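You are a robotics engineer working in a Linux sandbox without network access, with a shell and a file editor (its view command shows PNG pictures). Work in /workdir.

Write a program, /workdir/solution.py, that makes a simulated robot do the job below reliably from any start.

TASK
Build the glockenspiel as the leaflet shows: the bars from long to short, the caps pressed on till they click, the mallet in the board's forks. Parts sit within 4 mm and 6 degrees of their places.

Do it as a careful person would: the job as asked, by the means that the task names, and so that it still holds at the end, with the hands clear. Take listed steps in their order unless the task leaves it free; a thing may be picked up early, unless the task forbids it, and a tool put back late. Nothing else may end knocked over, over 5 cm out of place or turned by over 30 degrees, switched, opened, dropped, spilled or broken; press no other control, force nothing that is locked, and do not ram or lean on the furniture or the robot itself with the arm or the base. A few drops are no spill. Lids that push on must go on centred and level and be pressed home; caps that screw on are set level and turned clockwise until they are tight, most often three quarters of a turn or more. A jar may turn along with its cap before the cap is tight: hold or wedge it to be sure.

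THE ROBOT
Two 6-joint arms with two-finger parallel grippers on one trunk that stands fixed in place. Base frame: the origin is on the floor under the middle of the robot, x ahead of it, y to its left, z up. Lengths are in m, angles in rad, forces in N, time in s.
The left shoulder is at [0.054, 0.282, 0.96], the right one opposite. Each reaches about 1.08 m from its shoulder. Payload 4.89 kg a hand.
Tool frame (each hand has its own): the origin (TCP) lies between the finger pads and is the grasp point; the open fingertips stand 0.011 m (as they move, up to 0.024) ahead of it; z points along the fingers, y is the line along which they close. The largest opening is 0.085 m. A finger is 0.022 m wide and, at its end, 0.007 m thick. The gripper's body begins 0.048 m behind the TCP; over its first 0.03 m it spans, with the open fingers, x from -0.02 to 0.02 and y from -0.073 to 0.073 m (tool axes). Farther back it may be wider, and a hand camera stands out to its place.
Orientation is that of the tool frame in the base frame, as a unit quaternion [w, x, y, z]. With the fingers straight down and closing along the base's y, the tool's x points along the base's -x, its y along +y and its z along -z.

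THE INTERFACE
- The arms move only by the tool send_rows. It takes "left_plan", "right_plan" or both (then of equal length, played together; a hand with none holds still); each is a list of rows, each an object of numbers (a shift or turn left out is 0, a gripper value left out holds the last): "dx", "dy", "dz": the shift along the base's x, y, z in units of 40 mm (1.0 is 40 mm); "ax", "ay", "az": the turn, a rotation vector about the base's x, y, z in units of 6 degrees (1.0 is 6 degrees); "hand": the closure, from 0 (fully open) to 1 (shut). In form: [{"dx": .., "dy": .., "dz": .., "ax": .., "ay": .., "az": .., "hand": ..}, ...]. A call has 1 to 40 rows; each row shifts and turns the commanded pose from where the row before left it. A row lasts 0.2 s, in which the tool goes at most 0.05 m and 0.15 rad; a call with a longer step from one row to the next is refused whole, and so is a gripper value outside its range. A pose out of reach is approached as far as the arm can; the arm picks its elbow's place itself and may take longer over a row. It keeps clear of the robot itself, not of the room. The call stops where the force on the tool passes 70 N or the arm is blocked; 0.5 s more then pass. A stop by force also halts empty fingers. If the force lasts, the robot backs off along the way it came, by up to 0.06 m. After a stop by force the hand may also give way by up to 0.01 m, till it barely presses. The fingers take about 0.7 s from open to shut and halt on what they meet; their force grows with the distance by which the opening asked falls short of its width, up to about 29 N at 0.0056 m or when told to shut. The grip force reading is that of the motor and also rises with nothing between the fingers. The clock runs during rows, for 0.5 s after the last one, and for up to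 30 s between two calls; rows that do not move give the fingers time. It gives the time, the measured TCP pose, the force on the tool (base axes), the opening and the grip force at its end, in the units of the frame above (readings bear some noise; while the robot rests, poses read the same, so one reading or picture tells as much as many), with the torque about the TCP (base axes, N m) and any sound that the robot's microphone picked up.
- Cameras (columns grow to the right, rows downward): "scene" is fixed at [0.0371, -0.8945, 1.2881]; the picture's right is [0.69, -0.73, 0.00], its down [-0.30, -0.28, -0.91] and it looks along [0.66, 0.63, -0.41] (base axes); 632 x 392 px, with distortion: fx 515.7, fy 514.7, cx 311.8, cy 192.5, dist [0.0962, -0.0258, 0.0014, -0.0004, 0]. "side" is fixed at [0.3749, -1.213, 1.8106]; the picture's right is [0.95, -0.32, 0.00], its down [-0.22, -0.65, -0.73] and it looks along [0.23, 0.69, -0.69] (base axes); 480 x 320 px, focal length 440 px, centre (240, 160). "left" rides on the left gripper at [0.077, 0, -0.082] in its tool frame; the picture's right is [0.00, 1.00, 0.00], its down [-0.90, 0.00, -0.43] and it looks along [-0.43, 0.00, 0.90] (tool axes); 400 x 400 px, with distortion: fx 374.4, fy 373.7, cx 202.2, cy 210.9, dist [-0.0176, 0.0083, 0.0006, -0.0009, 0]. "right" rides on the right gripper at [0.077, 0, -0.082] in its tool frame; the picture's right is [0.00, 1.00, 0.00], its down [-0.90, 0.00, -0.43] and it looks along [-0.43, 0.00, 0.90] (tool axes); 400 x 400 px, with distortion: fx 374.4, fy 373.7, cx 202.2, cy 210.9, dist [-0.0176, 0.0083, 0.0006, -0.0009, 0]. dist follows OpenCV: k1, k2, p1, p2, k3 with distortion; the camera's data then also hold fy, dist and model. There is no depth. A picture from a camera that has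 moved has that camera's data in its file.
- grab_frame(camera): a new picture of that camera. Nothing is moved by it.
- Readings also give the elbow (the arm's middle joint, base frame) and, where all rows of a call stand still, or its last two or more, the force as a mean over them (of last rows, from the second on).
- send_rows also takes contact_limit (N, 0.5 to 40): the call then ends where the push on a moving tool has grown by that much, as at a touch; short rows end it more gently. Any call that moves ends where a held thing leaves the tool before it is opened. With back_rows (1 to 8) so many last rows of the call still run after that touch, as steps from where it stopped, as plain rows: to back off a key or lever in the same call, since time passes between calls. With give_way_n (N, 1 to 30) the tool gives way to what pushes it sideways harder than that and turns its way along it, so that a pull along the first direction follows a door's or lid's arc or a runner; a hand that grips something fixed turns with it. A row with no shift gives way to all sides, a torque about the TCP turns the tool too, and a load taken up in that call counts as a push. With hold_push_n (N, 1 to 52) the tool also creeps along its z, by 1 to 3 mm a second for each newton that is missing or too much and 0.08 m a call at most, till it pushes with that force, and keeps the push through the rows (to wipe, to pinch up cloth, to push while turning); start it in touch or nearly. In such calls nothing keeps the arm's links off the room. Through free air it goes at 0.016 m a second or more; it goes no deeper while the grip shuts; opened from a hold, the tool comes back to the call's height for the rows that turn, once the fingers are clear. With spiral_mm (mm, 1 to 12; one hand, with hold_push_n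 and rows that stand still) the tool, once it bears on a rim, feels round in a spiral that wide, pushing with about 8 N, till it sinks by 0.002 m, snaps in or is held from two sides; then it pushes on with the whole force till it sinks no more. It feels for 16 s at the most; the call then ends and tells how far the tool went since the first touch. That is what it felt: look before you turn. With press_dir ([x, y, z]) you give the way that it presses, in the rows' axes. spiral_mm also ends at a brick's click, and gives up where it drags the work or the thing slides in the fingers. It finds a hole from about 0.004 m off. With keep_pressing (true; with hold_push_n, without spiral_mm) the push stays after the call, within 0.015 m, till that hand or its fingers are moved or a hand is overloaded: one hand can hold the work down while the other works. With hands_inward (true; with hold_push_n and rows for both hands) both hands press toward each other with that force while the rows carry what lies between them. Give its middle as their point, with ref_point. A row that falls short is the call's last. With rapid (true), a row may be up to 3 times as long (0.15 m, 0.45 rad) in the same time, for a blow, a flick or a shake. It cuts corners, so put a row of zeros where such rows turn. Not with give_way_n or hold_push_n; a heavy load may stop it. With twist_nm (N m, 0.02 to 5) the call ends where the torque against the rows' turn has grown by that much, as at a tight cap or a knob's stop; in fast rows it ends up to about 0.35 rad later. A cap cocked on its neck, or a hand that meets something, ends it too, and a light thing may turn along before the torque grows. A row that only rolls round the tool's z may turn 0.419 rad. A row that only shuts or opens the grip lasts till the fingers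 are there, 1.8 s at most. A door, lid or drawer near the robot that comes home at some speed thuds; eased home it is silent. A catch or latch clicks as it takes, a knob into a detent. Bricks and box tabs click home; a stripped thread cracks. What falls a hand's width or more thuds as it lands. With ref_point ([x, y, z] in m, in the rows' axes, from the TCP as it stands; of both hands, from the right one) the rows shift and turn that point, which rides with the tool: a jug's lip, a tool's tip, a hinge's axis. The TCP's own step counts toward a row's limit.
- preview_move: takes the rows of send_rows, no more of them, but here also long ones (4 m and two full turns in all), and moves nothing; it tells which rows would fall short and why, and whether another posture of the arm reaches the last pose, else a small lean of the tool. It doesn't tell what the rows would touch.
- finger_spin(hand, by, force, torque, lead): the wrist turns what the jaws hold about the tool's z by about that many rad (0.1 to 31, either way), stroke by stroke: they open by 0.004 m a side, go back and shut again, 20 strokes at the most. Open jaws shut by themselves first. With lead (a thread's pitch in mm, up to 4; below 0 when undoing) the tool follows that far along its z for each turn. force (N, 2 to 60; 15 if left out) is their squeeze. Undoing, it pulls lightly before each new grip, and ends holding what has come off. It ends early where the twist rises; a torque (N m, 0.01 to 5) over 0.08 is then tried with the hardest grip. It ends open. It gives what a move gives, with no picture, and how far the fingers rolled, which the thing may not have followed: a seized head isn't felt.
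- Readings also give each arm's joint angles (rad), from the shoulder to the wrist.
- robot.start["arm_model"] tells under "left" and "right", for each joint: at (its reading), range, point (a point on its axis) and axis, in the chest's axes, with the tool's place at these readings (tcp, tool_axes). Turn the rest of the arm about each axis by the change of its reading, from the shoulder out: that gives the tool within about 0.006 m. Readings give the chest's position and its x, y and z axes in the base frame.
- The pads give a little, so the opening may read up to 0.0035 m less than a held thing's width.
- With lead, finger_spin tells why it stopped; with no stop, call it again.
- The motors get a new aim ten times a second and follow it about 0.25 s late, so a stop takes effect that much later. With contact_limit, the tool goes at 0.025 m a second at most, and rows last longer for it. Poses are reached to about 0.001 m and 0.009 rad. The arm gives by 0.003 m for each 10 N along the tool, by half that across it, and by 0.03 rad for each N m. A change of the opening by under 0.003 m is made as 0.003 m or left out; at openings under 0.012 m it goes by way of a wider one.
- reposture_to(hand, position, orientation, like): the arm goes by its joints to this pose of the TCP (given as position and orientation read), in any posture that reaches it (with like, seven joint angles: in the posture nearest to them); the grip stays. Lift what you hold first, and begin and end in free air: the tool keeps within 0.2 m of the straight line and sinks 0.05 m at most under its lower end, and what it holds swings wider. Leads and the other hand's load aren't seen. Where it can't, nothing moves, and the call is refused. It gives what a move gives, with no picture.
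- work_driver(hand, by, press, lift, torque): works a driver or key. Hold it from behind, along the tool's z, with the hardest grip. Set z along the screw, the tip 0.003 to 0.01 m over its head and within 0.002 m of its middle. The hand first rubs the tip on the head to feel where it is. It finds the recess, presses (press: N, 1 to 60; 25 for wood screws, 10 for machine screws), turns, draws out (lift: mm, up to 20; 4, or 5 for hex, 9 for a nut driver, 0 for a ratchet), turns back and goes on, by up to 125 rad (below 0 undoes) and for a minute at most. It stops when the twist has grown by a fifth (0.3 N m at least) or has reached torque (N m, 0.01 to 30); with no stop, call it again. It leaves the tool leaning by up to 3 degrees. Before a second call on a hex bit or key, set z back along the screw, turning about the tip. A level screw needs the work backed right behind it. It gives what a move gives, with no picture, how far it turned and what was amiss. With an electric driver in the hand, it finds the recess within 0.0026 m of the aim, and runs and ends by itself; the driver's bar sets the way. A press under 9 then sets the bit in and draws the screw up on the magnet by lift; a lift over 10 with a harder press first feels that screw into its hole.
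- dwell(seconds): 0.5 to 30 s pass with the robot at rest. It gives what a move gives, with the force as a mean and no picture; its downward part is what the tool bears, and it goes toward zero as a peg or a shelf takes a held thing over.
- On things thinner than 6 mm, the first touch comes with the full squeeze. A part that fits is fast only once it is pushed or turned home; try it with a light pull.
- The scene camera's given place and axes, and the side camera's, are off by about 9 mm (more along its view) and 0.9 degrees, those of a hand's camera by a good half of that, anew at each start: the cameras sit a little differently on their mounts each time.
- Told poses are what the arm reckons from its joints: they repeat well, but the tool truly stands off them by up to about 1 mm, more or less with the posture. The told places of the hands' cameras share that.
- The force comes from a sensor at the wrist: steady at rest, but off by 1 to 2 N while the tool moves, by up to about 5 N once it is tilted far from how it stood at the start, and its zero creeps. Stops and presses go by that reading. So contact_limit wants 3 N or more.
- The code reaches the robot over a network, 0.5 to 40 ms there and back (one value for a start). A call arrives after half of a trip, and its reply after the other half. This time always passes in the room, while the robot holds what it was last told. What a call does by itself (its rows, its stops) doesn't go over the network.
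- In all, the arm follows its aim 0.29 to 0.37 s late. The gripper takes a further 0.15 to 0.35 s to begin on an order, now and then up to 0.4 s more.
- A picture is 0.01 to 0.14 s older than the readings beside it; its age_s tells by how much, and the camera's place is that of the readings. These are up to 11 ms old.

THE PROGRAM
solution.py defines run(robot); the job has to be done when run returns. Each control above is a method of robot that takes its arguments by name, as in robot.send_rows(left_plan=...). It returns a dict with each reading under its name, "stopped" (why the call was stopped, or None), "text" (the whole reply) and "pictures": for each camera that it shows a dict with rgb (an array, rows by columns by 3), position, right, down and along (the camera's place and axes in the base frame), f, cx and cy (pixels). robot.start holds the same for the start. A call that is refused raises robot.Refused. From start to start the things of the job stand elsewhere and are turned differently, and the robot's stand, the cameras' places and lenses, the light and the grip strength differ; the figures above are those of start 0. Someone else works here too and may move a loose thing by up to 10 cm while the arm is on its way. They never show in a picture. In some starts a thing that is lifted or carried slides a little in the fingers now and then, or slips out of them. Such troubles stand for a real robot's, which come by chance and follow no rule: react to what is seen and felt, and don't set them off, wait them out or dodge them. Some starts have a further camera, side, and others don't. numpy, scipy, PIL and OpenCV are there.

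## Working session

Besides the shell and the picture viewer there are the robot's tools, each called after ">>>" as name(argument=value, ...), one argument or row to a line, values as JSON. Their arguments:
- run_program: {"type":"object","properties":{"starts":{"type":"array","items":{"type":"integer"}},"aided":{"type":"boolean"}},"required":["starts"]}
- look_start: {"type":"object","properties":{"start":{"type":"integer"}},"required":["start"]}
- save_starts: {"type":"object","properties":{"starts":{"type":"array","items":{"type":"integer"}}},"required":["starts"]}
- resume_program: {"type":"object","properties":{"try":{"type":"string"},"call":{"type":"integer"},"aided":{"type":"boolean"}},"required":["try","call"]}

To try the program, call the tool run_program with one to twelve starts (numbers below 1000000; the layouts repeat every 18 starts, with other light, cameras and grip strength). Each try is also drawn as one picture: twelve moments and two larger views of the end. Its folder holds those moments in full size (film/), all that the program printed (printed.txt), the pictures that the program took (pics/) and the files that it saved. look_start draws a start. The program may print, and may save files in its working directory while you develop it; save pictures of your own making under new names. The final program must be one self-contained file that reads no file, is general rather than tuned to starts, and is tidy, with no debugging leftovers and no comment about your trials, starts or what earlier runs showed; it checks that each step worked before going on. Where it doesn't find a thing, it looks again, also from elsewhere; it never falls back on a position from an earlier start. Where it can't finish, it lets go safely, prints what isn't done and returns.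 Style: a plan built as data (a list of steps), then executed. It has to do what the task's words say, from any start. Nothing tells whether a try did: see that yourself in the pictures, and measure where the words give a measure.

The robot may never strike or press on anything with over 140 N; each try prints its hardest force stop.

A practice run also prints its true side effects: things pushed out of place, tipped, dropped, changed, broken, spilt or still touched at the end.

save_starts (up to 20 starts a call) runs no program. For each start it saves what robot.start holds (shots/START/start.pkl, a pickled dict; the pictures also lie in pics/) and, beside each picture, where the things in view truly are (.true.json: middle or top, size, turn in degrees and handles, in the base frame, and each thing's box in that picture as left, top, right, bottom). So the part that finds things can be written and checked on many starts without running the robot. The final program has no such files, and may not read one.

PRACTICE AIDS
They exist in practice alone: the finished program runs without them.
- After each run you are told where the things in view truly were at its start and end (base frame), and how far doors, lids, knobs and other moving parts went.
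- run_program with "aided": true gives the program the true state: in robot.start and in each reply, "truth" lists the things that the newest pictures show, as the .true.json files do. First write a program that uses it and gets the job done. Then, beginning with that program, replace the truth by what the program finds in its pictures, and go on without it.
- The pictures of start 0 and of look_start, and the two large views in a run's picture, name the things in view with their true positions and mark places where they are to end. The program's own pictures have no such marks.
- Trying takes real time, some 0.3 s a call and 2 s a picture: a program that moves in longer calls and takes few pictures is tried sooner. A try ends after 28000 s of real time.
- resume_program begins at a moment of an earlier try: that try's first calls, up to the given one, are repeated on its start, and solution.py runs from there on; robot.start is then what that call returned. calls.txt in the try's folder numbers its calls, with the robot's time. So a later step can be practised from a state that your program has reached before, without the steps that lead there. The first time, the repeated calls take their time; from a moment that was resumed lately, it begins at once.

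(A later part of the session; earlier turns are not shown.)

```bash
cd /workdir && wc -l src/*.py && cat src/f_turning.py && cat d_log.py
```

```text
  274 src/a_kit.py
  178 src/b_parts.py
  313 src/c_vision.py
  179 src/d_finding.py
  110 src/e_arms.py
  132 src/f_grasps.py
  108 src/f_turning.py
  394 src/g_bench.py
  347 src/h_build.py
 2035 total


# ---------------------------------------------------------------- turning a part that lies wrong
# It is taken at one lean of the tool and laid down at another; the difference turns it. Each pair of leans
# has its cost. Like leans only move it, to where the arm gets at it better.

CAP_LEANS = [(-55, 35, 0), (35, -55, 5), (-45, 35, 10), (-40, 35, 20), (30, -45, 25),
             (0, 0, 200), (15, 15, 200), (30, 15, 200), (30, 30, 200)]
RAIL_LEANS = [(8, -65, 0), (0, -68, 15), (0, 0, 200)]
BAR_LEANS = [(25, -75, 5), (35, -65, 0), (-35, 65, 10), (-45, 55, 10)]
# The piece of the table that has to be free for it, ahead and to the sides of the tool.
CLEARINGS = {"cap": mm((-20, 20), (-20, 20), (0, 20)), "rail": mm((-15, 15), (-152, 152), (0, 30)),
             "bar": mm((-110, 100), (-20, 20), (0, 30))}


@dataclass
class Turning:
    """Its cost, the width between the pads, the tool's pose at the part, and its path in a clearing's frame."""
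    cost: float
    width: float
    pick: np.ndarray
    path: list


def with_point_at(tool, point, place):
    """The tool, shifted to have a point of its own frame at this place."""
    return shifted(tool, place - apply(tool, point))


def touching_down(tool, load, x=0.0):
    """The tool, shifted to have the lowest edge of a box that it holds on the ground, at this x."""
    frame, box = load
    points = apply(tool @ frame, corners(box))
    return shifted(tool, (x, 0, -MM) - points[points[:, 2].argsort()[:2]].mean(0))


def cap_turnings(cap):
    """A cap is turned by about a quarter turn toward upright."""
    middle, top = apply(cap.pose, CAP_MIDDLE), cap.pose[:3, 2]
    along = np.arctan2(top[1], top[0])
    for first, second, cost in CAP_LEANS:
        lean, aside = first * DEG, first / 55 * 5 * MM
        depth = (5.3 * MM - (PAD_HALF - abs(aside)) * abs(np.sin(lean))) / np.cos(lean)
        point = (aside, 0, tip_reach(cap.hold.width) - depth)
        drop = over(with_point_at(stance(0, second * DEG), point, CAP_MIDDLE), 1.5 * MM)
        for turn in np.arange(12) * 30 * DEG if top[2] < -0.9 or first == second else HALF_TURNS:
            pick = with_point_at(stance(along + turn, lean), point, middle)
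            if (drop @ inverse(pick) @ cap.pose)[2, 2] > top[2] - 0.3:
                yield Turning(cost + 100 * abs(np.sin(2 * turn)) * np.hypot(*top[:2]), cap.hold.width, pick, [drop])


def rail_turnings(rail):
    """A rail on its side is taken by two of its pins, and turned so far that it settles upright."""
    ground = rail.pose @ inverse(ON_ITS_SIDE)
    pins = Hold((PIN_XS[1] - PIN_XS[0] + 4) * MM, 0, 16 * MM)
    for (first, second, cost), pair, side in product(RAIL_LEANS, (0, -1, 1, -2, 2), (1, -1)):
        grip = grip_pose(pins, first * DEG, 0, 0, side * np.pi / 2, 0)
        front = apply(grip, [(x, 0, tip_reach(pins.width)) for x in (-PAD_HALF, PAD_HALF)])[:, 1].max()
        pick = ground @ shifted(grip, (pair * BAR_PITCH * MM, -1.3 * MM - front, 0))
        drop = touching_down(stance(0, second * DEG), rail.room(inverse(pick) @ rail.pose)[0])
        if side == 1 or first == second:
            yield Turning(cost + 15 * abs(pair), pins.width, pick, [over(drop, 1.5 * MM)])


def bar_turnings(bar):
    """A bar is taken by one end and set on the other, leaning over; it then swivels between the pads till it lies."""
    half = bar.boxes[0][0, 1]
    for (first, second, cost), turn in product(BAR_LEANS, HALF_TURNS):
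        way, reach = np.sign(first), 2 * half - 15 * MM
        pivot = np.array([way * (half - reach), 0, BAR_TOP / 2 * MM])
        grip = grip_pose(bar.hold, first * DEG, 0, pivot[0], 0, 0)
        pick, point = turned(bar.pose, turn) @ grip, apply(inverse(grip), pivot)
        touch = touching_down(stance(0, second * DEG), bar.room(inverse(grip))[0], -way * 0.1)
        foot = apply(touch, point) * (1, 1, 0)
        path = [with_point_at(stance(0, second * DEG * (1 - share)), point,
                              foot + reach * np.array([way * np.sin(share * np.pi / 2), 0, np.cos(share * np.pi / 2)]))
                for share in np.arange(1, 7) / 6]
        yield Turning(cost, bar.hold.width, pick, [touch] + [over(tool, 3 * MM) for tool in path])


def plan_turning(part, clearings, arms, room):
    """The easiest grasp that turns the part in one of the clearings (cost and frame); None if there is none."""
    turnings = {"cap": cap_turnings, "rail": rail_turnings, "bar": bar_turnings}[part.kind](part)
    best_cost, best = np.inf, None
    for turning, arm, spare in product(sorted(turnings, key=lambda turning: turning.cost), arms, SPARES):
        opening, held = turning.width + spare, inverse(turning.pick) @ part.pose
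        cost = turning.cost + strain(arm, turning.pick) + (SPARES[0] - spare) / MM
        if cost >= best_cost or (cost := cost + crowding(turning.pick, opening, room)) >= best_cost:
            continue
        top = (turning.path[-1] @ held)[:3, 2]
        for more, frame in clearings:
            path = [frame @ tool for tool in turning.path]
            total = cost + more + 40 * (np.hypot(*top[:2]) + frame[:3, :3] @ top @ heading(arm.bearing(frame[:3, 3])))
            if total < best_cost and (total := total + max(strain(arm, path[end]) for end in (0, -1))) < best_cost:
                total += max(crowding(tool, turning.width + RELEASE_SPARE, room) for tool in path)
                if total < best_cost:
                    best_cost, best = total, Grasp(part, arm, held, turning.width, opening, path=path)
    return best


def way_out(middle, room):
    """The level shift that takes a hemmed-in cap farthest from what stands round it."""
    def freedom(shift):
        way = [(level(middle + share * shift), mm((-5, 5), (-5, 5), (0, 5))) for share in (0.15, 0.3, 0.6, 1)]
        return np.clip(gaps(way, around).min(1), -20 * MM, 15 * MM) @ (4, 3, 2, 1)

    around = [(frame, box) for frame, box in room if apply(frame, corners(box))[:, 2].max() > middle[2] - 4 * MM]
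    return max((40 * MM * heading(yaw) for yaw in np.arange(24) * 15 * DEG), key=freedom)
# ---- dev recorder
import zlib as _zl, pickle as _pk, time as _tm, traceback as _tb, sys as _sys
_LOG=open('log.txt','w'); _REC=[]; _N=[0]; _VIEWS=[]; _WATCH=set(); _SEEN={}
def _l(*a): print(*a,file=_LOG,flush=True)
def _f(T): return '(%.1f %.1f %.1f|y%.1f t%.1f)'%(*(T[:3,3]*1000),np.degrees(yaw_of(T)),np.degrees(tilt_of(T)))
def _d(d): return '(%.2f %.2f %.2f|%.2f %.2f %.2f)'%(*(d[:3]*1000),*np.degrees(d[3:]))
def _who():
    f=_sys._getframe(2)
    while f.f_code.co_name in('send','move','grip'): f=f.f_back
    return f.f_code.co_name
class _Rec:
    def __init__(s,r): s._r=r; s.start=r.start; s.Refused=r.Refused
    def __getattr__(s,n):
        def call(**k):
            r=getattr(s._r,n)(**k); _N[0]+=1
            for c,p in (r.get('pictures') or {}).items(): p['call']=_N[0]
            q=dict(r); q['pictures']={c:{a:b for a,b in p.items() if a!='rgb'} for c,p in (r.get('pictures') or {}).items()}
            _REC.append((n,k,q))
            for t in (r.get('truth') or []):
                if any(w in t['name'].replace('felted ','') for w in _WATCH) and _SEEN.get(t['name'])!=(t['centre'],t['tilt']) and (t['name']!='pin cap' or t['tilt']>5):
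                    _SEEN[t['name']]=(t['centre'],t['tilt']); _l('   truth #%d'%_N[0],t['name'],t['centre'],'yaw',t['yaw'],'tilt',t['tilt'])
            if n!='grab_frame' and n!='preview_move':
                h='left' if 'left_plan' in k or k.get('hand')=='left' else 'right'; rows=k.get(h+'_plan',[])
                o={a:b for a,b in k.items() if 'plan' not in a}
                ex={a:b for a,b in r.items() if not a.startswith(("left_","right_","chest")) and "joints allow" not in a and "stopped" not in a and a not in('text','pictures','stopped','time_s','truth')}
                _l('   #%d %s %s n%d'%(_N[0],_who(),h[0],len(rows)),o or '','t%.0f'%r['time_s'],np.round(np.array(r[h+'_position'])*1000,1),'F',r[h+'_contact_force'],'w%.1f'%(r[h+'_width']*1000),(r['stopped'] or '').split('): ')[-1][:30],str(ex or '')[:200],('TEXT '+r['text'][:60]+' .. '+r['text'][-150:]).replace(chr(10),'|') if 'hold_push_n' in k and 'VERB' in globals() else '')
            return r
        return call
def _ser(o): return [(type(x).__name__,{k:(_ser(v) if k=='outline' else _pack(v) if k=='hiders' else v) for k,v in x.__dict__.items()}) for x in o]
def _pack(h): return (np.float32([a for a,b in h]),np.float32([b for a,b in h]))
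_solve=solve
def solve(fits,*a,**k):
    _solve(fits,*a,**k); fr=_sys._getframe(1)
    while fr.f_code.co_name in('measure','measure_loose','fit_among_others','<listcomp>','<genexpr>'): fr=fr.f_back
    who=fr.f_code.co_name; p=fr.f_locals.get('part') or fr.f_locals.get('cap'); f=fits[0]; name=getattr(p,'name','')
    if who not in('candidates','examine') or f.support>0.55: _VIEWS.append(dict(who=who,n=_N[0],name=name,outline=_ser(f.outline),guess=f.guess,pose=f.pose,slack=f.slack,sup=f.support,count=f.count,kids=[(_ser(g.outline),g.pose) for g in fits[1:]],views=[(v.picture.get('call'),v.camera.offset,v.camera.gains,_zl.compress(np.packbits(v.free>0.5).tobytes())) for v in f.views]))
    calls=[v.picture.get('call') for v in f.views]
    if who=='track':
        _l('  track',len(fits),calls,_f(f.pose),'d',_d(f.off),'sup %.2f'%(sum(g.found for g in fits)/max(1,sum(g.visible for g in fits))))
        for q,g in fr.f_locals['fits'].items():
            if q in fr.f_locals['doubted']: _l('  seated',q.name,calls,_d(g.off),'sup %.2f n%d'%(g.support,g.count))
    elif who not in('candidates','examine') or f.support>0.55: _l('  fit',who,name,calls,_f(f.pose),'d',_d(f.off),'sup %.2f n%d'%(f.support,f.count))
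    if len(a)>1: _l('  camera',_d(difference(np.eye(4),a[1].offset)),a[1].gains)
    return fits
_pg=plan_grasp
def plan_grasp(part,*a,**k):
    t=_tm.process_time(); g=_pg(part,*a,**k)
    if g is None: _l('plan',part.name,'NONE',_f(part.pose))
    else:
        T=inverse(g.held); _l('plan',part.name,_f(part.pose),g.arm.side,'lean %.0f cant %.0f'%(np.degrees(np.arcsin(-T[2,0])),np.degrees(np.arcsin(T[2,1]))),'x %.0f open %.0f turns %.0f %.0f'%(T[0,3]*1000,g.opening*1000,np.degrees(g.pick_turn),np.degrees(g.seat_turn)),'%.1fs'%(_tm.process_time()-t))
    return g
_ti=Trouble.__init__
def _tinit(s,*a): _l('TROUBLE #%d'%_N[0],*a); _ti(s,*a)
Trouble.__init__=_tinit
_STATES={}; _co=carry_out
def carry_out(step,builder):
    b=builder.bench
    _STATES[step.words]=dict(n=_N[0],parts=[(p.pose,p.fitted,p.clicked,p.rack_pose) for p in [b.board]+b.parts],arms=[(a.camera.offset,a.camera.gains,a.table,a.base,a.mount) for a in b.arms],leaflet=b.leaflet,stands=list(b.stands),busy=b.arms.index(b.busy) if b.busy else None)
    _l('STEP',step.words,'after #%d'%_N[0]); return _co(step,builder)
_run=run
def run(robot):
    t=_tm.time()
    w=_Rec(robot)
    try: _run(w)
    except BaseException: _l(_tb.format_exc()); print(_tb.format_exc()[-400:])
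    finally:
        st=dict(w.start)
        _pk.dump((st,_REC),open('rec.pkl','wb')); _pk.dump(_VIEWS,open('fits.pkl','wb')); _pk.dump(_STATES,open('states.pkl','wb')); _l('real %.0f cpu %.0f'%(_tm.time()-t,_tm.process_time()))

_pt=plan_tipping
def plan_tipping(cap,*a,**k):
    t=_tm.process_time(); r=_pt(cap,*a,**k)
    if r is None: _l('tipping NONE',_f(cap.pose)); return None
    g,drop=r; T=cap.pose@inverse(g.held)
    _l('tipping',_f(cap.pose),np.round(cap.pose[:3,2],2),g.arm.side,'pick',_f(T),'drop',_f(drop),'->',_f(drop@g.held),'%.1fs'%(_tm.process_time()-t)); return g,drop
_he=hole_end
def hole_end(p,v):
    q=_he(p,v); _l('hole_end',_f(q),np.round(q[:3,2],2)); return q

_ex=Bench.examine; _ma=match; _SC=[]
def match(*a):
    r=_ma(*a); _SC.append(r[0]); return r
def _examine(b,cap):
    _SC.clear(); p=cap.pose; r=_ex(b,cap); _l('examined #%d'%_N[0],_f(p),'%.2f'%max(_SC),r); return r
Bench.examine=_examine
_wo=way_out
def way_out(m,r):
    s=_wo(m,r); _l('way_out',np.round(m*1000),np.round(s*1000)); return s
```

```bash
cd /workdir && cat src/h_build.py
```

```text
# ---------------------------------------------------------------- building

POISE = 22 * MM
TOUCH = 5.0
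WIPE_PUSH, FEEL_PUSH, CAP_PUSH = 3.0, 12.0, 52.0
DOWN = [0, 0, -1]
NUDGES = mm(0, 0, 1.5, -1.5)  # along the held part, where the camera tells its place least well
HELD_SLACKS = {"rail": slack((2, 0.7, 0.7), (0.5, 1.5, 0.5)), "bar": slack((3, 0.7, 1.5), (1.5, 3, 0.7)),
               "cap": slack((3, 0.7, 0.4), (1, 2, 0.01)), "mallet": slack((3, 0.4, 2), (0.01, 3, 0.3))}


def sits_right(part, fit):
    most = slack((3, 2.5, 4), (90, 2.6, 1.6)) if part.kind == "mallet" else slack((3, 3, 3), (4, 3, 4))
    return bool(fit.good(0.5, 10) and np.all(np.abs(fit.off) < most))


class Builder:
    """Takes the parts and fits them, one at a time."""

    def __init__(self, bench):
        self.bench = bench
        self.grasp = None
        self.taken_from = None  # the pose that the last part had when it was taken
        self.left_at = None  # the place where it left the hand

    # ------------------------------------------------------------ taking a part

    def easiest_grasp(self, part):
        """A grasp for the part, or None; of the caps, which are all alike, for the nearest upright one."""
        bench, goal = self.bench, self.bench.goal(part)
        alike = [cap for cap in bench.loose_caps if bench.stands_upright(cap)] if part.kind == "cap" else [part]
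        for place in sorted((other.pose for other in alike), key=lambda place: apart(place[:3, 3], goal[:3, 3])):
            other = next(other for other in bench.parts if other.pose is place)
            other.pose, part.pose = part.pose, place
            if grasp := plan_grasp(part, goal, bench.arms, bench.room(without=part)):
                return grasp
        return None

    def turning_grasp(self, part):
        bench = self.bench
        return plan_turning(part, bench.clearings(part), bench.arms, bench.room(without=part))

    def choose(self, part):
        if part.kind != "cap" and part.pose is None:
            self.bench.search(part, self.left_at)
        grasp = self.turning_grasp(part) if part.face_down or part.fallen(part.pose) else self.easiest_grasp(part)
        if grasp is None and part.kind == "cap":
            self.retrieve(part)
            grasp = self.easiest_grasp(part)
        if grasp is None:
            raise Trouble(f"no hand gets at the {part.name}")
        return grasp

    def approach(self, grasp):
        part = grasp.part
        part.pose = turned(part.pose, grasp.pick_turn)
        self.bench.travel(grasp.arm, self.bench.aloft(part.pose @ inverse(grasp.held)), opening=grasp.opening)

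    def pick(self, part):
        """Take the part in hand, turning it first if it lies wrong."""
        for _ in range(7):
            grasp = self.choose(part)
            self.approach(grasp)
            view = grasp.arm.look()
            if not self.bench.confirm(part, view):
                continue
            if part.kind == "bar" and part.handled and not grasp.path and not shows_letter(part.pose, view):
                part.face_down = True
                continue
            self.grab(grasp)
            if not grasp.path:
                return self.see_held()
            self.turn_over()
        raise Trouble(f"the {part.name} can't be got to lie right")

    def grab(self, grasp):
        """Go down on the part from above and shut the fingers on it."""
        arm, part = grasp.arm, grasp.part
        tool = part.pose @ inverse(grasp.held)
        self.bench.forget_stand(part)
        arm.move(raised(tool, 30 * MM))
        if arm.move(tool, contact_limit=TOUCH):
            raise Trouble(f"the fingers met something on their way to the {part.name}")
        arm.grip(0.0)
        grasp.held = inverse(arm.tool) @ part.pose
        self.grasp, self.taken_from = grasp, part.pose
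        part.pose, part.handled, part.face_down = None, True, False
        if not self.holding():
            self.release()
            raise Trouble(f"the fingers didn't shut on the {part.name}")

    def holding(self):
        return -4.5 * MM < self.grasp.arm.opening - self.grasp.width < 3 * MM

    def see_held(self):
        """Measure how the part lies in the hand; gives the view, less what the part hides."""
        grasp, part = self.grasp, self.grasp.part
        if not self.holding():
            raise Trouble(f"the {part.name} isn't in the hand")
        view = grasp.arm.look()
        stayed, slid = (measure(part.outline, grasp.pose, HELD_SLACKS[part.kind], [view], reaches)
                        for reaches in (NARROW, (24, *WIDE)))
        fit = slid if slid.support > stayed.support + 0.04 and slid.found > stayed.found else stayed
        if fit.good(0.6, 6):
            grasp.held = inverse(grasp.arm.tool) @ fit.pose
        elif part.kind in ("rail", "bar"):  # a cap may not show on a dark ground, nor a ball behind the fingers
            raise Trouble(f"the {part.name} doesn't lie in the hand as it should")
        return view.behind(part.room(grasp.pose))

    # ------------------------------------------------------------ seating it

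    def seat(self, height=0.0):
        """The pose that the held part has when it is this high over its seat."""
        grasp = self.grasp
        return raised(turned(self.bench.goal(grasp.part), grasp.seat_turn) @ pose((grasp.nudge, 0, 0)), height)

    def miss(self, height):
        """How far the held part's corners are from where they would be this high over its seat: aside, and up."""
        ends = corners(self.grasp.part.boxes[0])
        off = apply(self.grasp.pose, ends) - apply(self.seat(height), ends)
        return apart(off, 0).max(), np.abs(off[:, 2]).max()

    def align(self):
        """Bring the held part right over its seat, measuring both in the same pictures."""
        bench, grasp, arm = self.bench, self.grasp, self.grasp.arm
        first = self.seat(50 * MM) @ inverse(grasp.held)
        if grasp.part.kind == "rail":
            end = apply(self.seat(), mm(-PEG_X, 0, 0))
            first = shifted(first, end - apply(first @ arm.mount, (0, -0.04, 0.24)))
        bench.travel(arm, bench.aloft(first, grasp.load), grasp.load)
        views = []
        for _ in range(4):
            views = views[:1] + [self.see_held()]
            if not bench.track(views):
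                raise Trouble("the board isn't where it was")
            aside, up = self.miss(POISE)
            if aside < 0.9 * MM and up < 3 * MM:
                return
            target = self.seat(POISE) @ inverse(grasp.held)
            if aside > 10 * MM:
                bench.travel(arm, raised(target, 25 * MM), grasp.load)
            arm.settle(target, apply(grasp.held, corners(grasp.part.boxes[0])))

    def lower(self):
        """Lower the held part onto its pegs or pins; tells whether it went on."""
        grasp, arm, drop = self.grasp, self.grasp.arm, DROPS[self.grasp.part.kind]
        arm.snapped = False
        arm.move(raised(arm.tool, self.seat(drop)[2, 3] - grasp.pose[2, 3]), contact_limit=TOUCH)
        if grasp.part.kind == "cap":
            if self.miss(0)[1] > 6 * MM:
                arm.send([{}] * 6, hold_push_n=FEEL_PUSH, press_dir=DOWN, spiral_mm=3)
                self.bench.track([self.see_held()])
            grasp.part.clicked = arm.snapped
            aside, up = self.miss(0)
            return arm.snapped or (self.holding() and aside < 4.5 * MM and up < 6 * MM)
        self.see_held()
        aside, up = self.miss(drop)
        return aside < 2.5 * MM + abs(grasp.nudge) and up < 4 * MM

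    def release(self):
        """Open the fingers a little and draw them up."""
        arm = self.grasp.arm
        arm.grip(max(self.grasp.width, arm.opening, 8 * MM) + RELEASE_SPARE)
        self.grasp, self.left_at = None, arm.tool[:3, 3]
        arm.move(raised(arm.tool, 50 * MM), pace=0.4)

    def inspect(self, part, arm):
        """Tells whether the part is seen on its seat: from where the hand is, or else from round about."""
        bench, goal = self.bench, self.bench.goal(part)
        views = [arm.look()]
        for looks in ([], SEAT_LOOKS):
            part.pose, part.fitted = goal, True
            fits = bench.track(views + bench.tour(arm, looks, goal[:3, 3]), doubted=[part])
            if fits and sits_right(part, fits[part]):
                return True
        part.pose, part.fitted = None, False
        return False

    def fit(self, part):
        if part.fitted:
            return
        self.pick(part)
        arm = self.grasp.arm
        for self.grasp.nudge in NUDGES:
            self.align()
            if self.lower():
                break
        else:
            raise Trouble(f"the {part.name} won't go on")
        self.release()
        if not self.inspect(part, arm):
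            raise Trouble(f"the {part.name} doesn't sit right")

    def touch_top(self, cap):
        """Set the shut fingertips of one hand on a cap; gives that arm."""
        top = apply(cap.pose, CAP_MIDDLE) + CAP_MIDDLE
        arm, tool = plan_press(top, self.bench.ready_arms(), self.bench.room(without=cap))
        self.bench.travel(arm, raised(tool, 15 * MM), opening=0.0)
        arm.snapped = False
        arm.move(raised(tool, -3 * MM), contact_limit=TOUCH)
        return arm

    def press(self, cap):
        """Press a cap till it clicks."""
        self.fit(cap)
        if cap.clicked:
            return
        arm = self.touch_top(cap)
        arm.send([{}] * 8, hold_push_n=CAP_PUSH, press_dir=DOWN)
        cap.clicked = arm.snapped
        arm.move(raised(arm.tool, 30 * MM), pace=0.4)
        if not cap.clicked:
            raise Trouble(f"{cap.name} didn't click")

    def review(self):
        """Look over the whole instrument; the rails, now covered, are judged by the bars on them."""
        bench, centre = self.bench, self.bench.board.pose[:3, 3] + BARS_TOP * MM * UP
        shown = [part for part in bench.parts if part.kind != "rail"]
        views = bench.tour(bench.nearer_arm(centre), SEAT_LOOKS, centre)
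        fits = bench.track(views) and bench.track(views, doubted=shown, reaches=NARROW)
        amiss = [part.name for part in shown if not (fits and sits_right(part, fits[part]))]
        if amiss:
            raise Trouble("not seen in place: " + ", ".join(amiss))

    # ------------------------------------------------------------ after a mishap

    def retrieve(self, cap):
        """Find a cap, and work on it till it stands on its hole where it can be taken."""
        bench = self.bench
        for _ in range(7):
            if cap.pose is None or not bench.examine(cap):
                bench.search(cap, self.left_at)
            if bench.stands_upright(cap):
                if plan_grasp(cap, bench.goal(cap), bench.arms, bench.room(without=cap)):
                    return
                self.draw_out(cap)
            elif grasp := self.turning_grasp(cap):
                self.approach(grasp)
                self.grab(grasp)
                self.turn_over()
            else:
                self.draw_out(cap)
        raise Trouble("a fallen cap couldn't be stood up")

    def turn_over(self):
        """Lay the held part down along its grasp's path. Only a cap is taken to stay where it is put."""
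        grasp, arm = self.grasp, self.grasp.arm
        touch, *sweep = grasp.path
        arm.move(raised(arm.tool, touch[2, 3] - arm.table + 30 * MM), pace=0.4)
        self.set_down(touch, *sweep)
        if grasp.part.kind != "cap":
            grasp.part.pose = None

    def draw_out(self, cap):
        """Wipe a cap that the fingers can't get round out into the open."""
        middle = apply(cap.pose, CAP_MIDDLE)
        shift = way_out(middle, self.bench.room(without=cap))
        arm = self.touch_top(cap)
        self.bench.forget_stand(cap)
        cap.pose, self.left_at = None, middle + shift
        arm.move(shifted(arm.tool, shift), pace=0.08, hold_push_n=WIPE_PUSH, press_dir=DOWN)
        arm.move(raised(arm.tool, 40 * MM), pace=0.4)

    def regroup(self, part=None):
        """Find everything anew, and see to the caps that don't stand where they stood.

        A part that left the hand near its seat is looked for there first.
        """
        bench = self.bench
        if part and part.handled and apart(self.left_at, bench.goal(part)[:3, 3]) < 80 * MM:
            self.inspect(part, bench.nearer_arm(self.left_at))
        bench.take_stock()
        for cap in bench.loose_caps:
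            if part in bench.caps and not bench.stands_upright(cap):
                try:
                    self.retrieve(cap)
                except Trouble as trouble:
                    print(f"Leaving a cap for later: {trouble}.")
                    self.put_back()

    def set_down(self, tool, *sweep):
        arm = self.grasp.arm
        self.bench.travel(arm, raised(tool, 25 * MM), self.grasp.load)
        arm.move(tool, contact_limit=TOUCH)
        if sweep:
            arm.move(*sweep, pace=0.25, contact_limit=5 * TOUCH)
        self.grasp.part.pose = self.grasp.pose
        self.release()

    def put_back(self):
        """Set down what the hand still holds where it was taken from."""
        if self.grasp and self.grasp.arm.opening > 2 * MM:
            self.set_down(raised(self.taken_from @ inverse(self.grasp.held), -2 * MM))
        elif self.grasp:
            self.grasp, self.left_at = None, self.grasp.arm.tool[:3, 3]


# ---------------------------------------------------------------- the plan

TRIES = 4


@dataclass
class Step:
    """What is to be done, the action that does and checks it, and what goes before another try."""
    words: str
    action: callable
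    subject: tuple = ()
    afresh: callable = None


def make_plan(bench, builder):
    plan = [Step("find the board", bench.find_board)]
    plan += [Step(f"calibrate the {arm.side} camera", bench.calibrate, (arm,)) for arm in bench.arms]
    plan += [Step("find the leaflet", bench.find_leaflet), Step("find the parts", bench.find_parts)]
    for part in bench.parts:
        plan.append(Step(f"fit the {part.name}", builder.fit, (part,), builder.regroup))
        if part.kind == "cap":
            plan.append(Step(f"press {part.name} home", builder.press, (part,), builder.regroup))
    return plan + [Step("check the instrument", builder.review, (), builder.regroup)]


def carry_out(step, builder):
    """Tells whether the step worked, at once or at a later try."""
    for attempt in range(TRIES):
        try:
            builder.put_back()
            if attempt and step.afresh:
                step.afresh(*step.subject)
            step.action(*step.subject)
            return True
        except (Trouble, builder.bench.robot.Refused) as trouble:
            print(f"Trying to {step.words}: {trouble}.")
    return False


def run(robot):
    bench = Bench(robot)
    builder = Builder(bench)
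    plan = make_plan(bench, builder)
    while plan and carry_out(plan[0], builder):
        plan.pop(0)
    if plan:
        print("Not done:", "; ".join(step.words for step in plan))
    carry_out(Step("clear the hands", bench.park_all), builder)
```

```bash
cd /workdir && cat src/g_bench.py
```

```text
# ---------------------------------------------------------------- the bench: what lies where

CRUISE = 62 * MM
ELBOW_ROOM = 0.65  # how far to either side of the board the room is taken to be free
# A look: its aim (ahead of a place, and toward the arm's side), the camera's distance, its yaw and lean in degrees.
BOARD_LOOKS = [(0, 0, 0.45, 0, 0), (0, 0.03, 0.33, -50, 10), (-0.05, 0, 0.3, 0, 30), (0, 0, 0.33, 70, 10),
               (-0.14, 0, 0.33, 25, -15)]
STOCK_LOOKS = [(-0.14, 0.03, 0.38, 25, -15), (0.03, 0.03, 0.42, 0, 0), (0.1, 0.22, 0.42, 0, 0),
               (0.12, 0.42, 0.42, 10, 0), (-0.08, 0.42, 0.42, 10, -5), (-0.08, 0.22, 0.42, 30, -5)]
CAP_LOOKS = [(0, 0, 0.19, yaw, 15) for yaw in (-70, 0, 70)]
SEAT_LOOKS = [(0, 0, 0.28, -40, 10), (0, 0, 0.28, 0, 30), (0, 0, 0.28, 50, 10)]
SECOND_LOOKS = [(0, 0, 0.36, -30, 0), (0, 0, 0.36, 30, 20)]
LEAFLET_LOOKS = [(0.27, 0, 0.6, 5, 30), (0.27, 0, 0.6, 22, 30)]

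FIXED_SLACK = np.full(6, 1e-6)
FOUND_SLACK = slack((4, 4, 4), (2, 2, 3))
LEVEL_SLACK = slack((4, 4, 4), (0.1, 0.1, 0.1))
RESTING_SLACK = slack((4, 4, 0.3), (0.1, 0.1, 3))
FALLEN_SLACK = slack((4, 0.3, 4), (0.1, 3, 0.1))
BOARD_SLACK = slack((3, 3, 0.4), (0.1, 0.1, 1))
PLAY_SLACKS = {"rail": slack((0.4, 0.4, 0.05), (0.02, 0.02, 0.15)), "bar": slack((0.8, 0.8, 0.1), (0.1, 0.1, 0.8)),
               "cap": slack((0.6, 0.6, 0.3), (0.1, 0.1, 0.1)), "mallet": slack((2, 0.7, 0.7), (0.1, 0.3, 0.5))}
DOUBT_SLACK = slack((2, 2, 2), (2, 2, 2))
# The support and the number of edge points with which a loose part counts as found.
EVIDENCE = {"rail": (0.72, 40), "bar": (0.76, 40), "cap": (0.8, 15), "mallet": (0.6, 15)}
HINT = (0.5, 10)
# How a cap may lie: how far it is tipped, and toward where (degrees).
CAP_LIES = [(0, 0), *product([90], range(0, 180, 15)), *product([45], range(0, 360, 30))]
WIDE, NARROW = (14, 9, 5, 3, 2), (5, 3, 2)


class Bench:
    """The arms, and what is known of the things on the table."""

    def __init__(self, robot):
        self.robot = robot
        self.arms = [Arm(robot, side) for side in ("left", "right")]
        self.board, self.mallet = make_board(), make_mallet()
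        self.rails = [make_rail("red", 1), make_rail("green", -1)]
        self.bars = [make_bar(index) for index in range(8)]
        self.caps = [make_cap(index) for index in range(8)]
        self.parts = [*self.rails, *self.bars, *self.caps, self.mallet]
        self.leaflet = []
        self.stands = []  # places where a cap is known to stand on its hole
        self.mirages = []  # places where something only looked like a cap
        self.busy = None  # the arm that is out over the table

    @property
    def table(self):
        return (self.busy or self.arms[0]).table

    @property
    def built(self):
        return [self.board] + [part for part in self.parts if part.fitted]

    @property
    def loose_caps(self):
        return [cap for cap in self.caps if not cap.fitted]

    def facing(self, place):
        """The frame on the table under this place whose x points away from the robot."""
        return level((*place[:2], self.table), np.arctan2(place[1], place[0]))

    def room(self, without=None):
        """The room that everything known takes, but for one part."""
        room = [(raised(np.eye(4), self.table), np.array([(-2, 2), (-2, 2), (-0.1, 0)]))] + self.leaflet
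        if self.board.pose is not None:
            frame = self.facing(self.board.pose[:3, 3])
            room += [(frame, np.array([(-2, 2), (side * ELBOW_ROOM, side * 2), (0, 2)])) for side in (-1, 1)]
        for part in [self.board] + self.parts:
            if part.pose is not None and part is not without:
                room += part.room()
            if part.rack_pose is not None:
                room += [(part.rack_pose, box) for box in part.rack]
        return room

    def clearings(self, part):
        """Frames on the table with room to turn the part, each after a cost for how tight it is; the best first."""
        frame, others = self.facing(self.board.pose[:3, 3]), self.room(without=part)[1:]
        step, yaws = (0.02, 24) if part.kind == "rail" else (0.04, 12)
        places = list(product(np.arange(-0.14, 0.15, 0.04), np.arange(-0.4, 0.41, step), [0]))
        found = []
        for yaw in np.arange(yaws) * 2 * np.pi / yaws:
            frames = [frame @ level(place, yaw) for place in places]
            spare = gaps([(free, CLEARINGS[part.kind]) for free in frames], others).min(1)
            found += [(40 * ramp(-gap, -25 * MM, 0), free) for gap, free in zip(spare, frames) if gap > 0]
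        return sorted(found, key=lambda clearing: clearing[0])

    # ------------------------------------------------------------ getting about

    def park(self, arm):
        known = self.board.pose is not None
        swing = arm.bearing(self.board.pose[:3, 3]) + arm.sign * 35 * DEG if known else arm.bearing(arm.tool[:3, 3])
        self.travel(arm, arm.parking(swing), opening=FULL_OPENING)
        self.busy = None

    def park_all(self):
        for arm in self.ready_arms():
            self.park(arm)

    def aloft(self, tool, load=()):
        return over(tool, self.table + CRUISE, load)

    def travel(self, arm, target, load=(), opening=None):
        """Go up, across and down to the target, by a way that is in reach and clear of the leaflet."""
        if self.busy not in (None, arm):
            self.park(self.busy)
        self.busy = arm
        start, end = self.aloft(arm.tool, load), self.aloft(target, load)
        shape = hand_room(arm.opening) + list(load)

        def fault(middle):
            way = [between(*leg, share) for leg in ((start, middle), (middle, end)) for share in np.arange(1, 6) / 6]
            near = [gaps(carried(tool, shape), self.leaflet).min() < 10 * MM for tool in way if self.leaflet]
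            return sum(not arm.reaches(tool) for tool in way) + 10 * sum(near)

        half = between(start, end, 0.5)
        inward = -heading(arm.bearing(half[:3, 3]))
        middles = [pose(half[:3, 3] + pull * inward, turn_of(level((0, 0, 0), turn) @ half))
                   for turn in HALF_TURNS for pull in (0, 0.05, 0.1, 0.15, 0.2)]
        middle = self.aloft(middles[0] if fault(middles[0]) == 0 else min(middles, key=fault), load)
        stopped = start[2, 3] > arm.tool[2, 3] + 3 * MM and arm.move(start, pace=0.5)
        stopped = stopped or arm.move(middle, end, target, pace=0.6 if load else 1.0, opening=opening)
        if stopped and "left the tool" in stopped:
            raise Trouble("it slipped out of the fingers")
        if stopped or np.linalg.norm((arm.tool - target)[:3, 3]) > 10 * MM:
            raise Trouble(f"the {arm.side} arm didn't get through ({stopped or 'it fell short'})")

    def look_at(self, arm, target, distance, yaw=0.0, lean=0.0):
        """A view of the target, as near to the wished direction as the arm gets; None if it can't be had."""
        for more in np.arange(0, 46 * DEG - lean, 5 * DEG):
            tool = arm.viewpoint(target, distance, arm.bearing(target) + yaw * (1 - more / (70 * DEG)), lean + more)
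            if arm.reaches(tool) and crowding(tool, FULL_OPENING, self.room()) == 0:
                self.travel(arm, tool, opening=FULL_OPENING)
                return arm.look()
        return None

    def tour(self, arm, looks, centre):
        """Views for a list of looks round `centre`."""
        frame = raised(self.facing(centre), centre[2] - self.table)
        views = [self.look_at(arm, apply(frame, (ahead, arm.sign * aside, 0)), distance, arm.sign * yaw * DEG, lean * DEG)
                 for ahead, aside, distance, yaw, lean in looks]
        return [view for view in views if view]

    def nearer_arm(self, place):
        return min(self.arms, key=lambda arm: apart(arm.base, place) - 0.1 * (arm is self.busy))

    def ready_arms(self):
        """The arms, the one that is out over the table first."""
        return sorted(self.arms, key=lambda arm: arm is not self.busy)

    def arms_by_nearness(self):
        return sorted(self.arms, key=lambda arm: apart(arm.base, self.board.pose[:3, 3]))

    # ------------------------------------------------------------ surveys

    def board_guesses(self):
        """Places where the board may be, the likeliest first: from the scene camera, then between the hands."""
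        picture = self.robot.grab_frame(camera="scene")["pictures"]["scene"]
        view = View(picture, Camera(gains=grey_balance([picture])))
        middle = np.mean([self.robot.start[f"{arm.side}_position"] for arm in self.arms], axis=0)
        fits = [measure(self.board.outline, guess, slack((20, 20, 5), (1, 1, 5)), [view], (6, 4, 3, 2))
                for guess in spot(self.board.patches[0], [view], np.r_[middle[:2], self.table], 0.7, most=5, least=0.1)]
        seen = [fit.pose[:3, 3] for fit in sorted(fits, key=lambda fit: -fit.support) if fit.good(0.5, 50)]
        ahead = np.arctan2(middle[1], middle[0])
        return seen + [0.8 * heading(ahead + turn * DEG) + self.table * UP for turn in (0, -10, 10, -20, 20)]

    def find_board(self):
        self.park_all()
        for place in self.board_guesses():
            for view in self.tour(self.nearer_arm(place), BOARD_LOOKS[:1], place):
                view.camera.gains = grey_balance([view.picture])
                for guess in spot(self.board.patches[0], [view], np.r_[place[:2], self.table], 0.4):
                    fit = measure(self.board.outline, guess, slack((10, 10, 20), (1, 1, 3)), [view], WIDE)
                    if fit.good(0.72, 280):
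                        self.board.pose = level(fit.pose[:3, 3], yaw_of(fit.pose))
                        self.park_all()
                        return
        raise Trouble("the board is nowhere to be seen")

    def calibrate(self, arm):
        """Learn the camera's mounting and the table's height from views of the bare board and of the fingers."""
        views = self.tour(arm, BOARD_LOOKS, self.board.pose[:3, 3])
        if len(views) < 3:
            return
        arm.camera.gains = grey_balance([view.picture for view in views])
        guess = (spot(self.board.patches[0], views, self.board.pose[:3, 3], 0.35, most=1) or [self.board.pose])[0]
        fit = Fit(self.board.outline, guess, slack((10, 10, 20), (0.05, 0.05, 3)), views)
        solve([fit], (20, 14, 10, 6, 4), arm.camera)
        pads = [Fit([Pads(arm.opening)], view.told @ inverse(arm.mount), FIXED_SLACK, [View(view.picture, arm.camera)])
                for view in views]
        solve([fit, *pads], (12, 8, 5, 3, 2, 2), arm.camera)
        if not fit.good(0.8, 600):
            arm.camera.offset = np.eye(4)
            raise Trouble(f"the {arm.side} camera's views of the board don't agree")
        self.board.pose, arm.table = forks_ahead(fit.pose, views), fit.pose[2, 3]

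    def find_leaflet(self):
        for arm in self.arms_by_nearness():
            pair = self.tour(arm, LEAFLET_LOOKS, self.board.pose[:3, 3] + 0.1 * UP)
            self.leaflet = leaflet_room(standing_points(*pair), arm.table) if len(pair) == 2 else []
            if self.leaflet:
                return

    def take_stock(self):
        """Look over the whole table, and find the instrument and all loose parts anew."""
        loose = [part for part in self.parts if not part.fitted]
        views = [view for arm in self.arms_by_nearness() for view in self.tour(arm, STOCK_LOOKS, self.board.pose[:3, 3])]
        self.follow_board(views)
        centre, self.mirages = self.board.pose[:3, 3], []
        for part in loose:
            part.pose = None
        for part in loose:
            if part.kind != "cap":
                self.find(part, views, centre, 0.72)
        for cap, fit in zip(self.loose_caps, self.candidates(make_cap(0), views, centre, 0.72, most=40)):
            cap.pose = fit.pose

    def find_parts(self):
        self.take_stock()
        self.stands = [cap.pose[:3, 3] for cap in self.caps if cap.pose is not None]
        for part in self.parts:
            if part.pose is None:
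                try:
                    self.search(part)
                except Trouble as trouble:
                    print(f"To be looked for again at its turn: {trouble}.")

    # ------------------------------------------------------------ loose parts

    def among_others(self, part, frame):
        """The part's outline at this pose, less what other parts hide."""
        outline = part.side_outline if part.fallen(frame) else part.outline
        return [Piece(outline, carried(inverse(frame), self.room(without=part)[1:]))]

    def measure_loose(self, part, guess, views, reaches=WIDE, swing=8 * DEG):
        """Fit a loose part as lying the way it is guessed to, or higher or tilted if that fits much better."""
        rest = min(self.table + np.array(part.rests), key=lambda height: abs(height - guess[2, 3]))
        if abs(rest - guess[2, 3]) < 3.5 * MM and tilt_of(guess) < 2 * DEG:
            guess = level((*guess[:2, 3], rest), yaw_of(guess))
        outline = self.among_others(part, guess)
        fit = measure(outline, guess, FALLEN_SLACK if part.fallen(guess) else RESTING_SLACK, views, reaches)
        if part.kind != "cap" and not fit.good(0.9):
            free = measure(outline, fit.pose, LEVEL_SLACK if part.kind == "mallet" else FOUND_SLACK, views, reaches)
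            fit = free if free.support > fit.support + 0.1 else fit
        if part.kind == "mallet" and fit.good(0.6):
            aim_stick(fit, swing)
        return fit

    def may_be_cap(self, cap, guess):
        """Whether something bears a cap at this pose, and the place isn't that of another cap or of a mirage."""
        bearers = [self.room()[0]] + [box for part in self.built if part.kind != "cap" for box in part.room()]
        known = [other.pose[:3, 3] for other in self.caps if other is not cap and other.pose is not None]
        return (gaps(cap.room(raised(guess, -3 * MM)), bearers).min() < 0
                and all(apart(guess[:3, 3], place) > 10 * MM for place in known + self.mirages))

    def candidates(self, part, views, centre, reach, most=12, evidence=None):
        """Good fits of the part round `centre` where no other part is known to be, the best first."""
        fits = []
        for patch, rest in product(part.patches, part.rests):
            for guess, lie in product(spot(patch, views, np.r_[centre[:2], self.table + rest], reach, most), patch.lies):
                near = showing(views, guess[:3, 3])
                if near and part.kind != "cap":
                    fits.append(self.measure_loose(part, guess @ lie, near, swing=np.pi))
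                elif near and self.may_be_cap(part, guess):
                    fits.append(self.measure_loose(part, guess, near, NARROW))
            if part.kind != "cap" and any(fit.good(0.9, 60) for fit in fits):
                break
        others = [other for other in [self.board] + self.parts if other is not part and other.pose is not None]
        if part.kind == "cap":
            taken = [box for other in others for box in other.room()]
        else:
            taken = [other.room()[0] for other in others if other.kind != "cap"]
        for fit in sorted(fits, key=lambda fit: -fit.support * min(1, fit.count / 40) - 0.1 * (fit.slack[:3].min() < MM)):
            if fit.good(*evidence or EVIDENCE[part.kind]) and gaps(part.room(fit.pose), taken).min() > -3 * MM:
                taken += part.room(fit.pose)
                yield fit

    def find(self, part, views, centre, reach, evidence=None):
        fit = next(self.candidates(part, views, centre, reach, evidence=evidence), None)
        part.pose = fit.pose if fit else None
        if fit and abs(fit.pose[2, 3] - self.table - part.rests[0]) < 3 * MM:
            part.rack_pose = fit.pose
        return fit is not None

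    def confirm(self, part, view):
        """Measure a loose part in a close view; tells whether it lies where it was thought to."""
        was = part.pose
        fit = self.measure_loose(part, was, [view])
        if fit.good(0.55 if part.kind == "cap" else 0.65):
            part.pose = fit.pose
            return True
        if not self.find(part, [view], was[:3, 3], 0.2):
            self.search(part, was[:3, 3])
        return False

    def stands_upright(self, cap):
        return cap.pose is not None and any(apart(cap.pose[:3, 3], place) < 6 * MM for place in self.stands)

    def forget_stand(self, part):
        self.stands = [place for place in self.stands if apart(part.pose[:3, 3], place) > 6 * MM]

    def examine(self, cap):
        """See from close by how a cap lies; tells whether it is there at all."""
        middle = apply(cap.pose, CAP_MIDDLE)
        views = self.tour(self.nearer_arm(middle), CAP_LOOKS, middle)
        if not views:
            raise Trouble("no camera gets near the cap")
        self.forget_stand(cap)
        lies = [tipped(level((*middle[:2], rest), yaw * DEG), tip * DEG) for rest in self.table + np.array(cap.rests)
                if abs(rest - middle[2]) < 20 * MM for tip, yaw in CAP_LIES]
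        score, found = max((match(self.among_others(cap, lie), lie, views) for lie in lies), key=lambda tried: tried[0])
        support = np.mean([self.measure_loose(cap, found, [view], NARROW).support for view in views])
        cap.pose = hole_end(found, views) if score + support > 1.15 and tint(found, views) < 0.27 else None
        if cap.pose is None:
            self.mirages.append(middle)
        elif tilt_of(cap.pose) < 10 * DEG:
            self.stands.append(cap.pose[:3, 3])
        return cap.pose is not None

    def follow_hints(self, part, view, place):
        """Take a closer look at what may be the part in this view; tells whether it is found."""
        if part.kind == "cap":
            while self.find(part, [view], place, 0.25, HINT):
                if self.examine(part):
                    return True
        elif self.find(part, [view], place, 0.25, HINT):
            place = part.pose[:3, 3]
            views = self.tour(self.nearer_arm(place), SECOND_LOOKS, place)
            return self.find(part, views, place, 0.25)
        return False

    def search(self, part, near=None):
        """Look for a part from ever new places, first round `near`, then all over the table."""
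        frame = self.facing(self.board.pose[:3, 3])
        places = [apply(frame, (ahead, aside, 0)) for ahead in (-0.14, 0.1) for aside in (-0.4, -0.2, 0, 0.2, 0.4)]
        if near is not None:
            places = [np.r_[near[:2], self.table]] + sorted(places, key=lambda place: apart(place, near))
        for (yaw, lean), place in product(((0, -10), (50, 0)), places):
            arm = self.nearer_arm(place)
            view = self.look_at(arm, place, 0.34, arm.sign * yaw * DEG, lean * DEG)
            if view and self.follow_hints(part, view, place):
                return
        raise Trouble(f"the {part.name} is nowhere to be seen")

    # ------------------------------------------------------------ the instrument

    def track(self, views, guess=None, doubted=(), reaches=WIDE):
        """Measure the board and all that is on it, each part within its play unless it is doubted.

        Gives each part's fit, or None if the views don't show the instrument there.
        """
        def outline(part):
            others = [box for other in self.built if other is not part for box in other.room()]
            return [Piece(part.outline, carried(inverse(part.pose), others))]

        guess = self.board.pose if guess is None else guess
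        board = Fit(outline(self.board), level((*guess[:2, 3], self.table), yaw_of(guess)), BOARD_SLACK, views)
        fits = {self.board: board}
        for part in self.built[1:]:
            fits[part] = Fit(outline(part), part.seat, DOUBT_SLACK if part in doubted else PLAY_SLACKS[part.kind], views, board)
        solve(list(fits.values()), reaches)
        if self.mallet in doubted:
            aim_stick(fits[self.mallet], 8 * DEG, 6 * DEG if len(views) > 1 else 0)
        sure = [fit for part, fit in fits.items() if part not in doubted]
        if sum(fit.found for fit in sure) < max(20, 0.6 * sum(fit.visible for fit in sure)):
            return None
        for part, fit in fits.items():
            part.pose = fit.pose
        return fits

    def follow_board(self, views):
        """Measure the instrument, also where it has been moved since it was last seen."""
        was = self.board.pose
        views = showing(views, was[:3, 3], most=4)
        if self.track(views):
            return
        for guess in spot(self.board.patches[0], views, was[:3, 3], 0.4, least=0.1):
            if self.track(views, guess if guess[:2, 0] @ was[:2, 0] > 0 else turned(guess, np.pi)):
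                return
        raise Trouble("the board isn't to be seen")

    def goal(self, part):
        """Where the part belongs now: bars and caps go by the pins, the rest by the board."""
        seat = self.board.pose @ part.seat
        if part.kind in ("bar", "cap") and all(rail.fitted for rail in self.rails):
            index = (self.bars if part.kind == "bar" else self.caps).index(part)
            back, front = (apply(rail.pose, mm(PIN_XS[index], 0, FELT_TOP)) for rail in self.rails)
            if part.kind == "cap":
                return level(back + BAR_TOP * MM * UP, yaw_of(seat))
            return level((back + front) / 2, np.arctan2(*(back - front)[1::-1]))
        return seat
```

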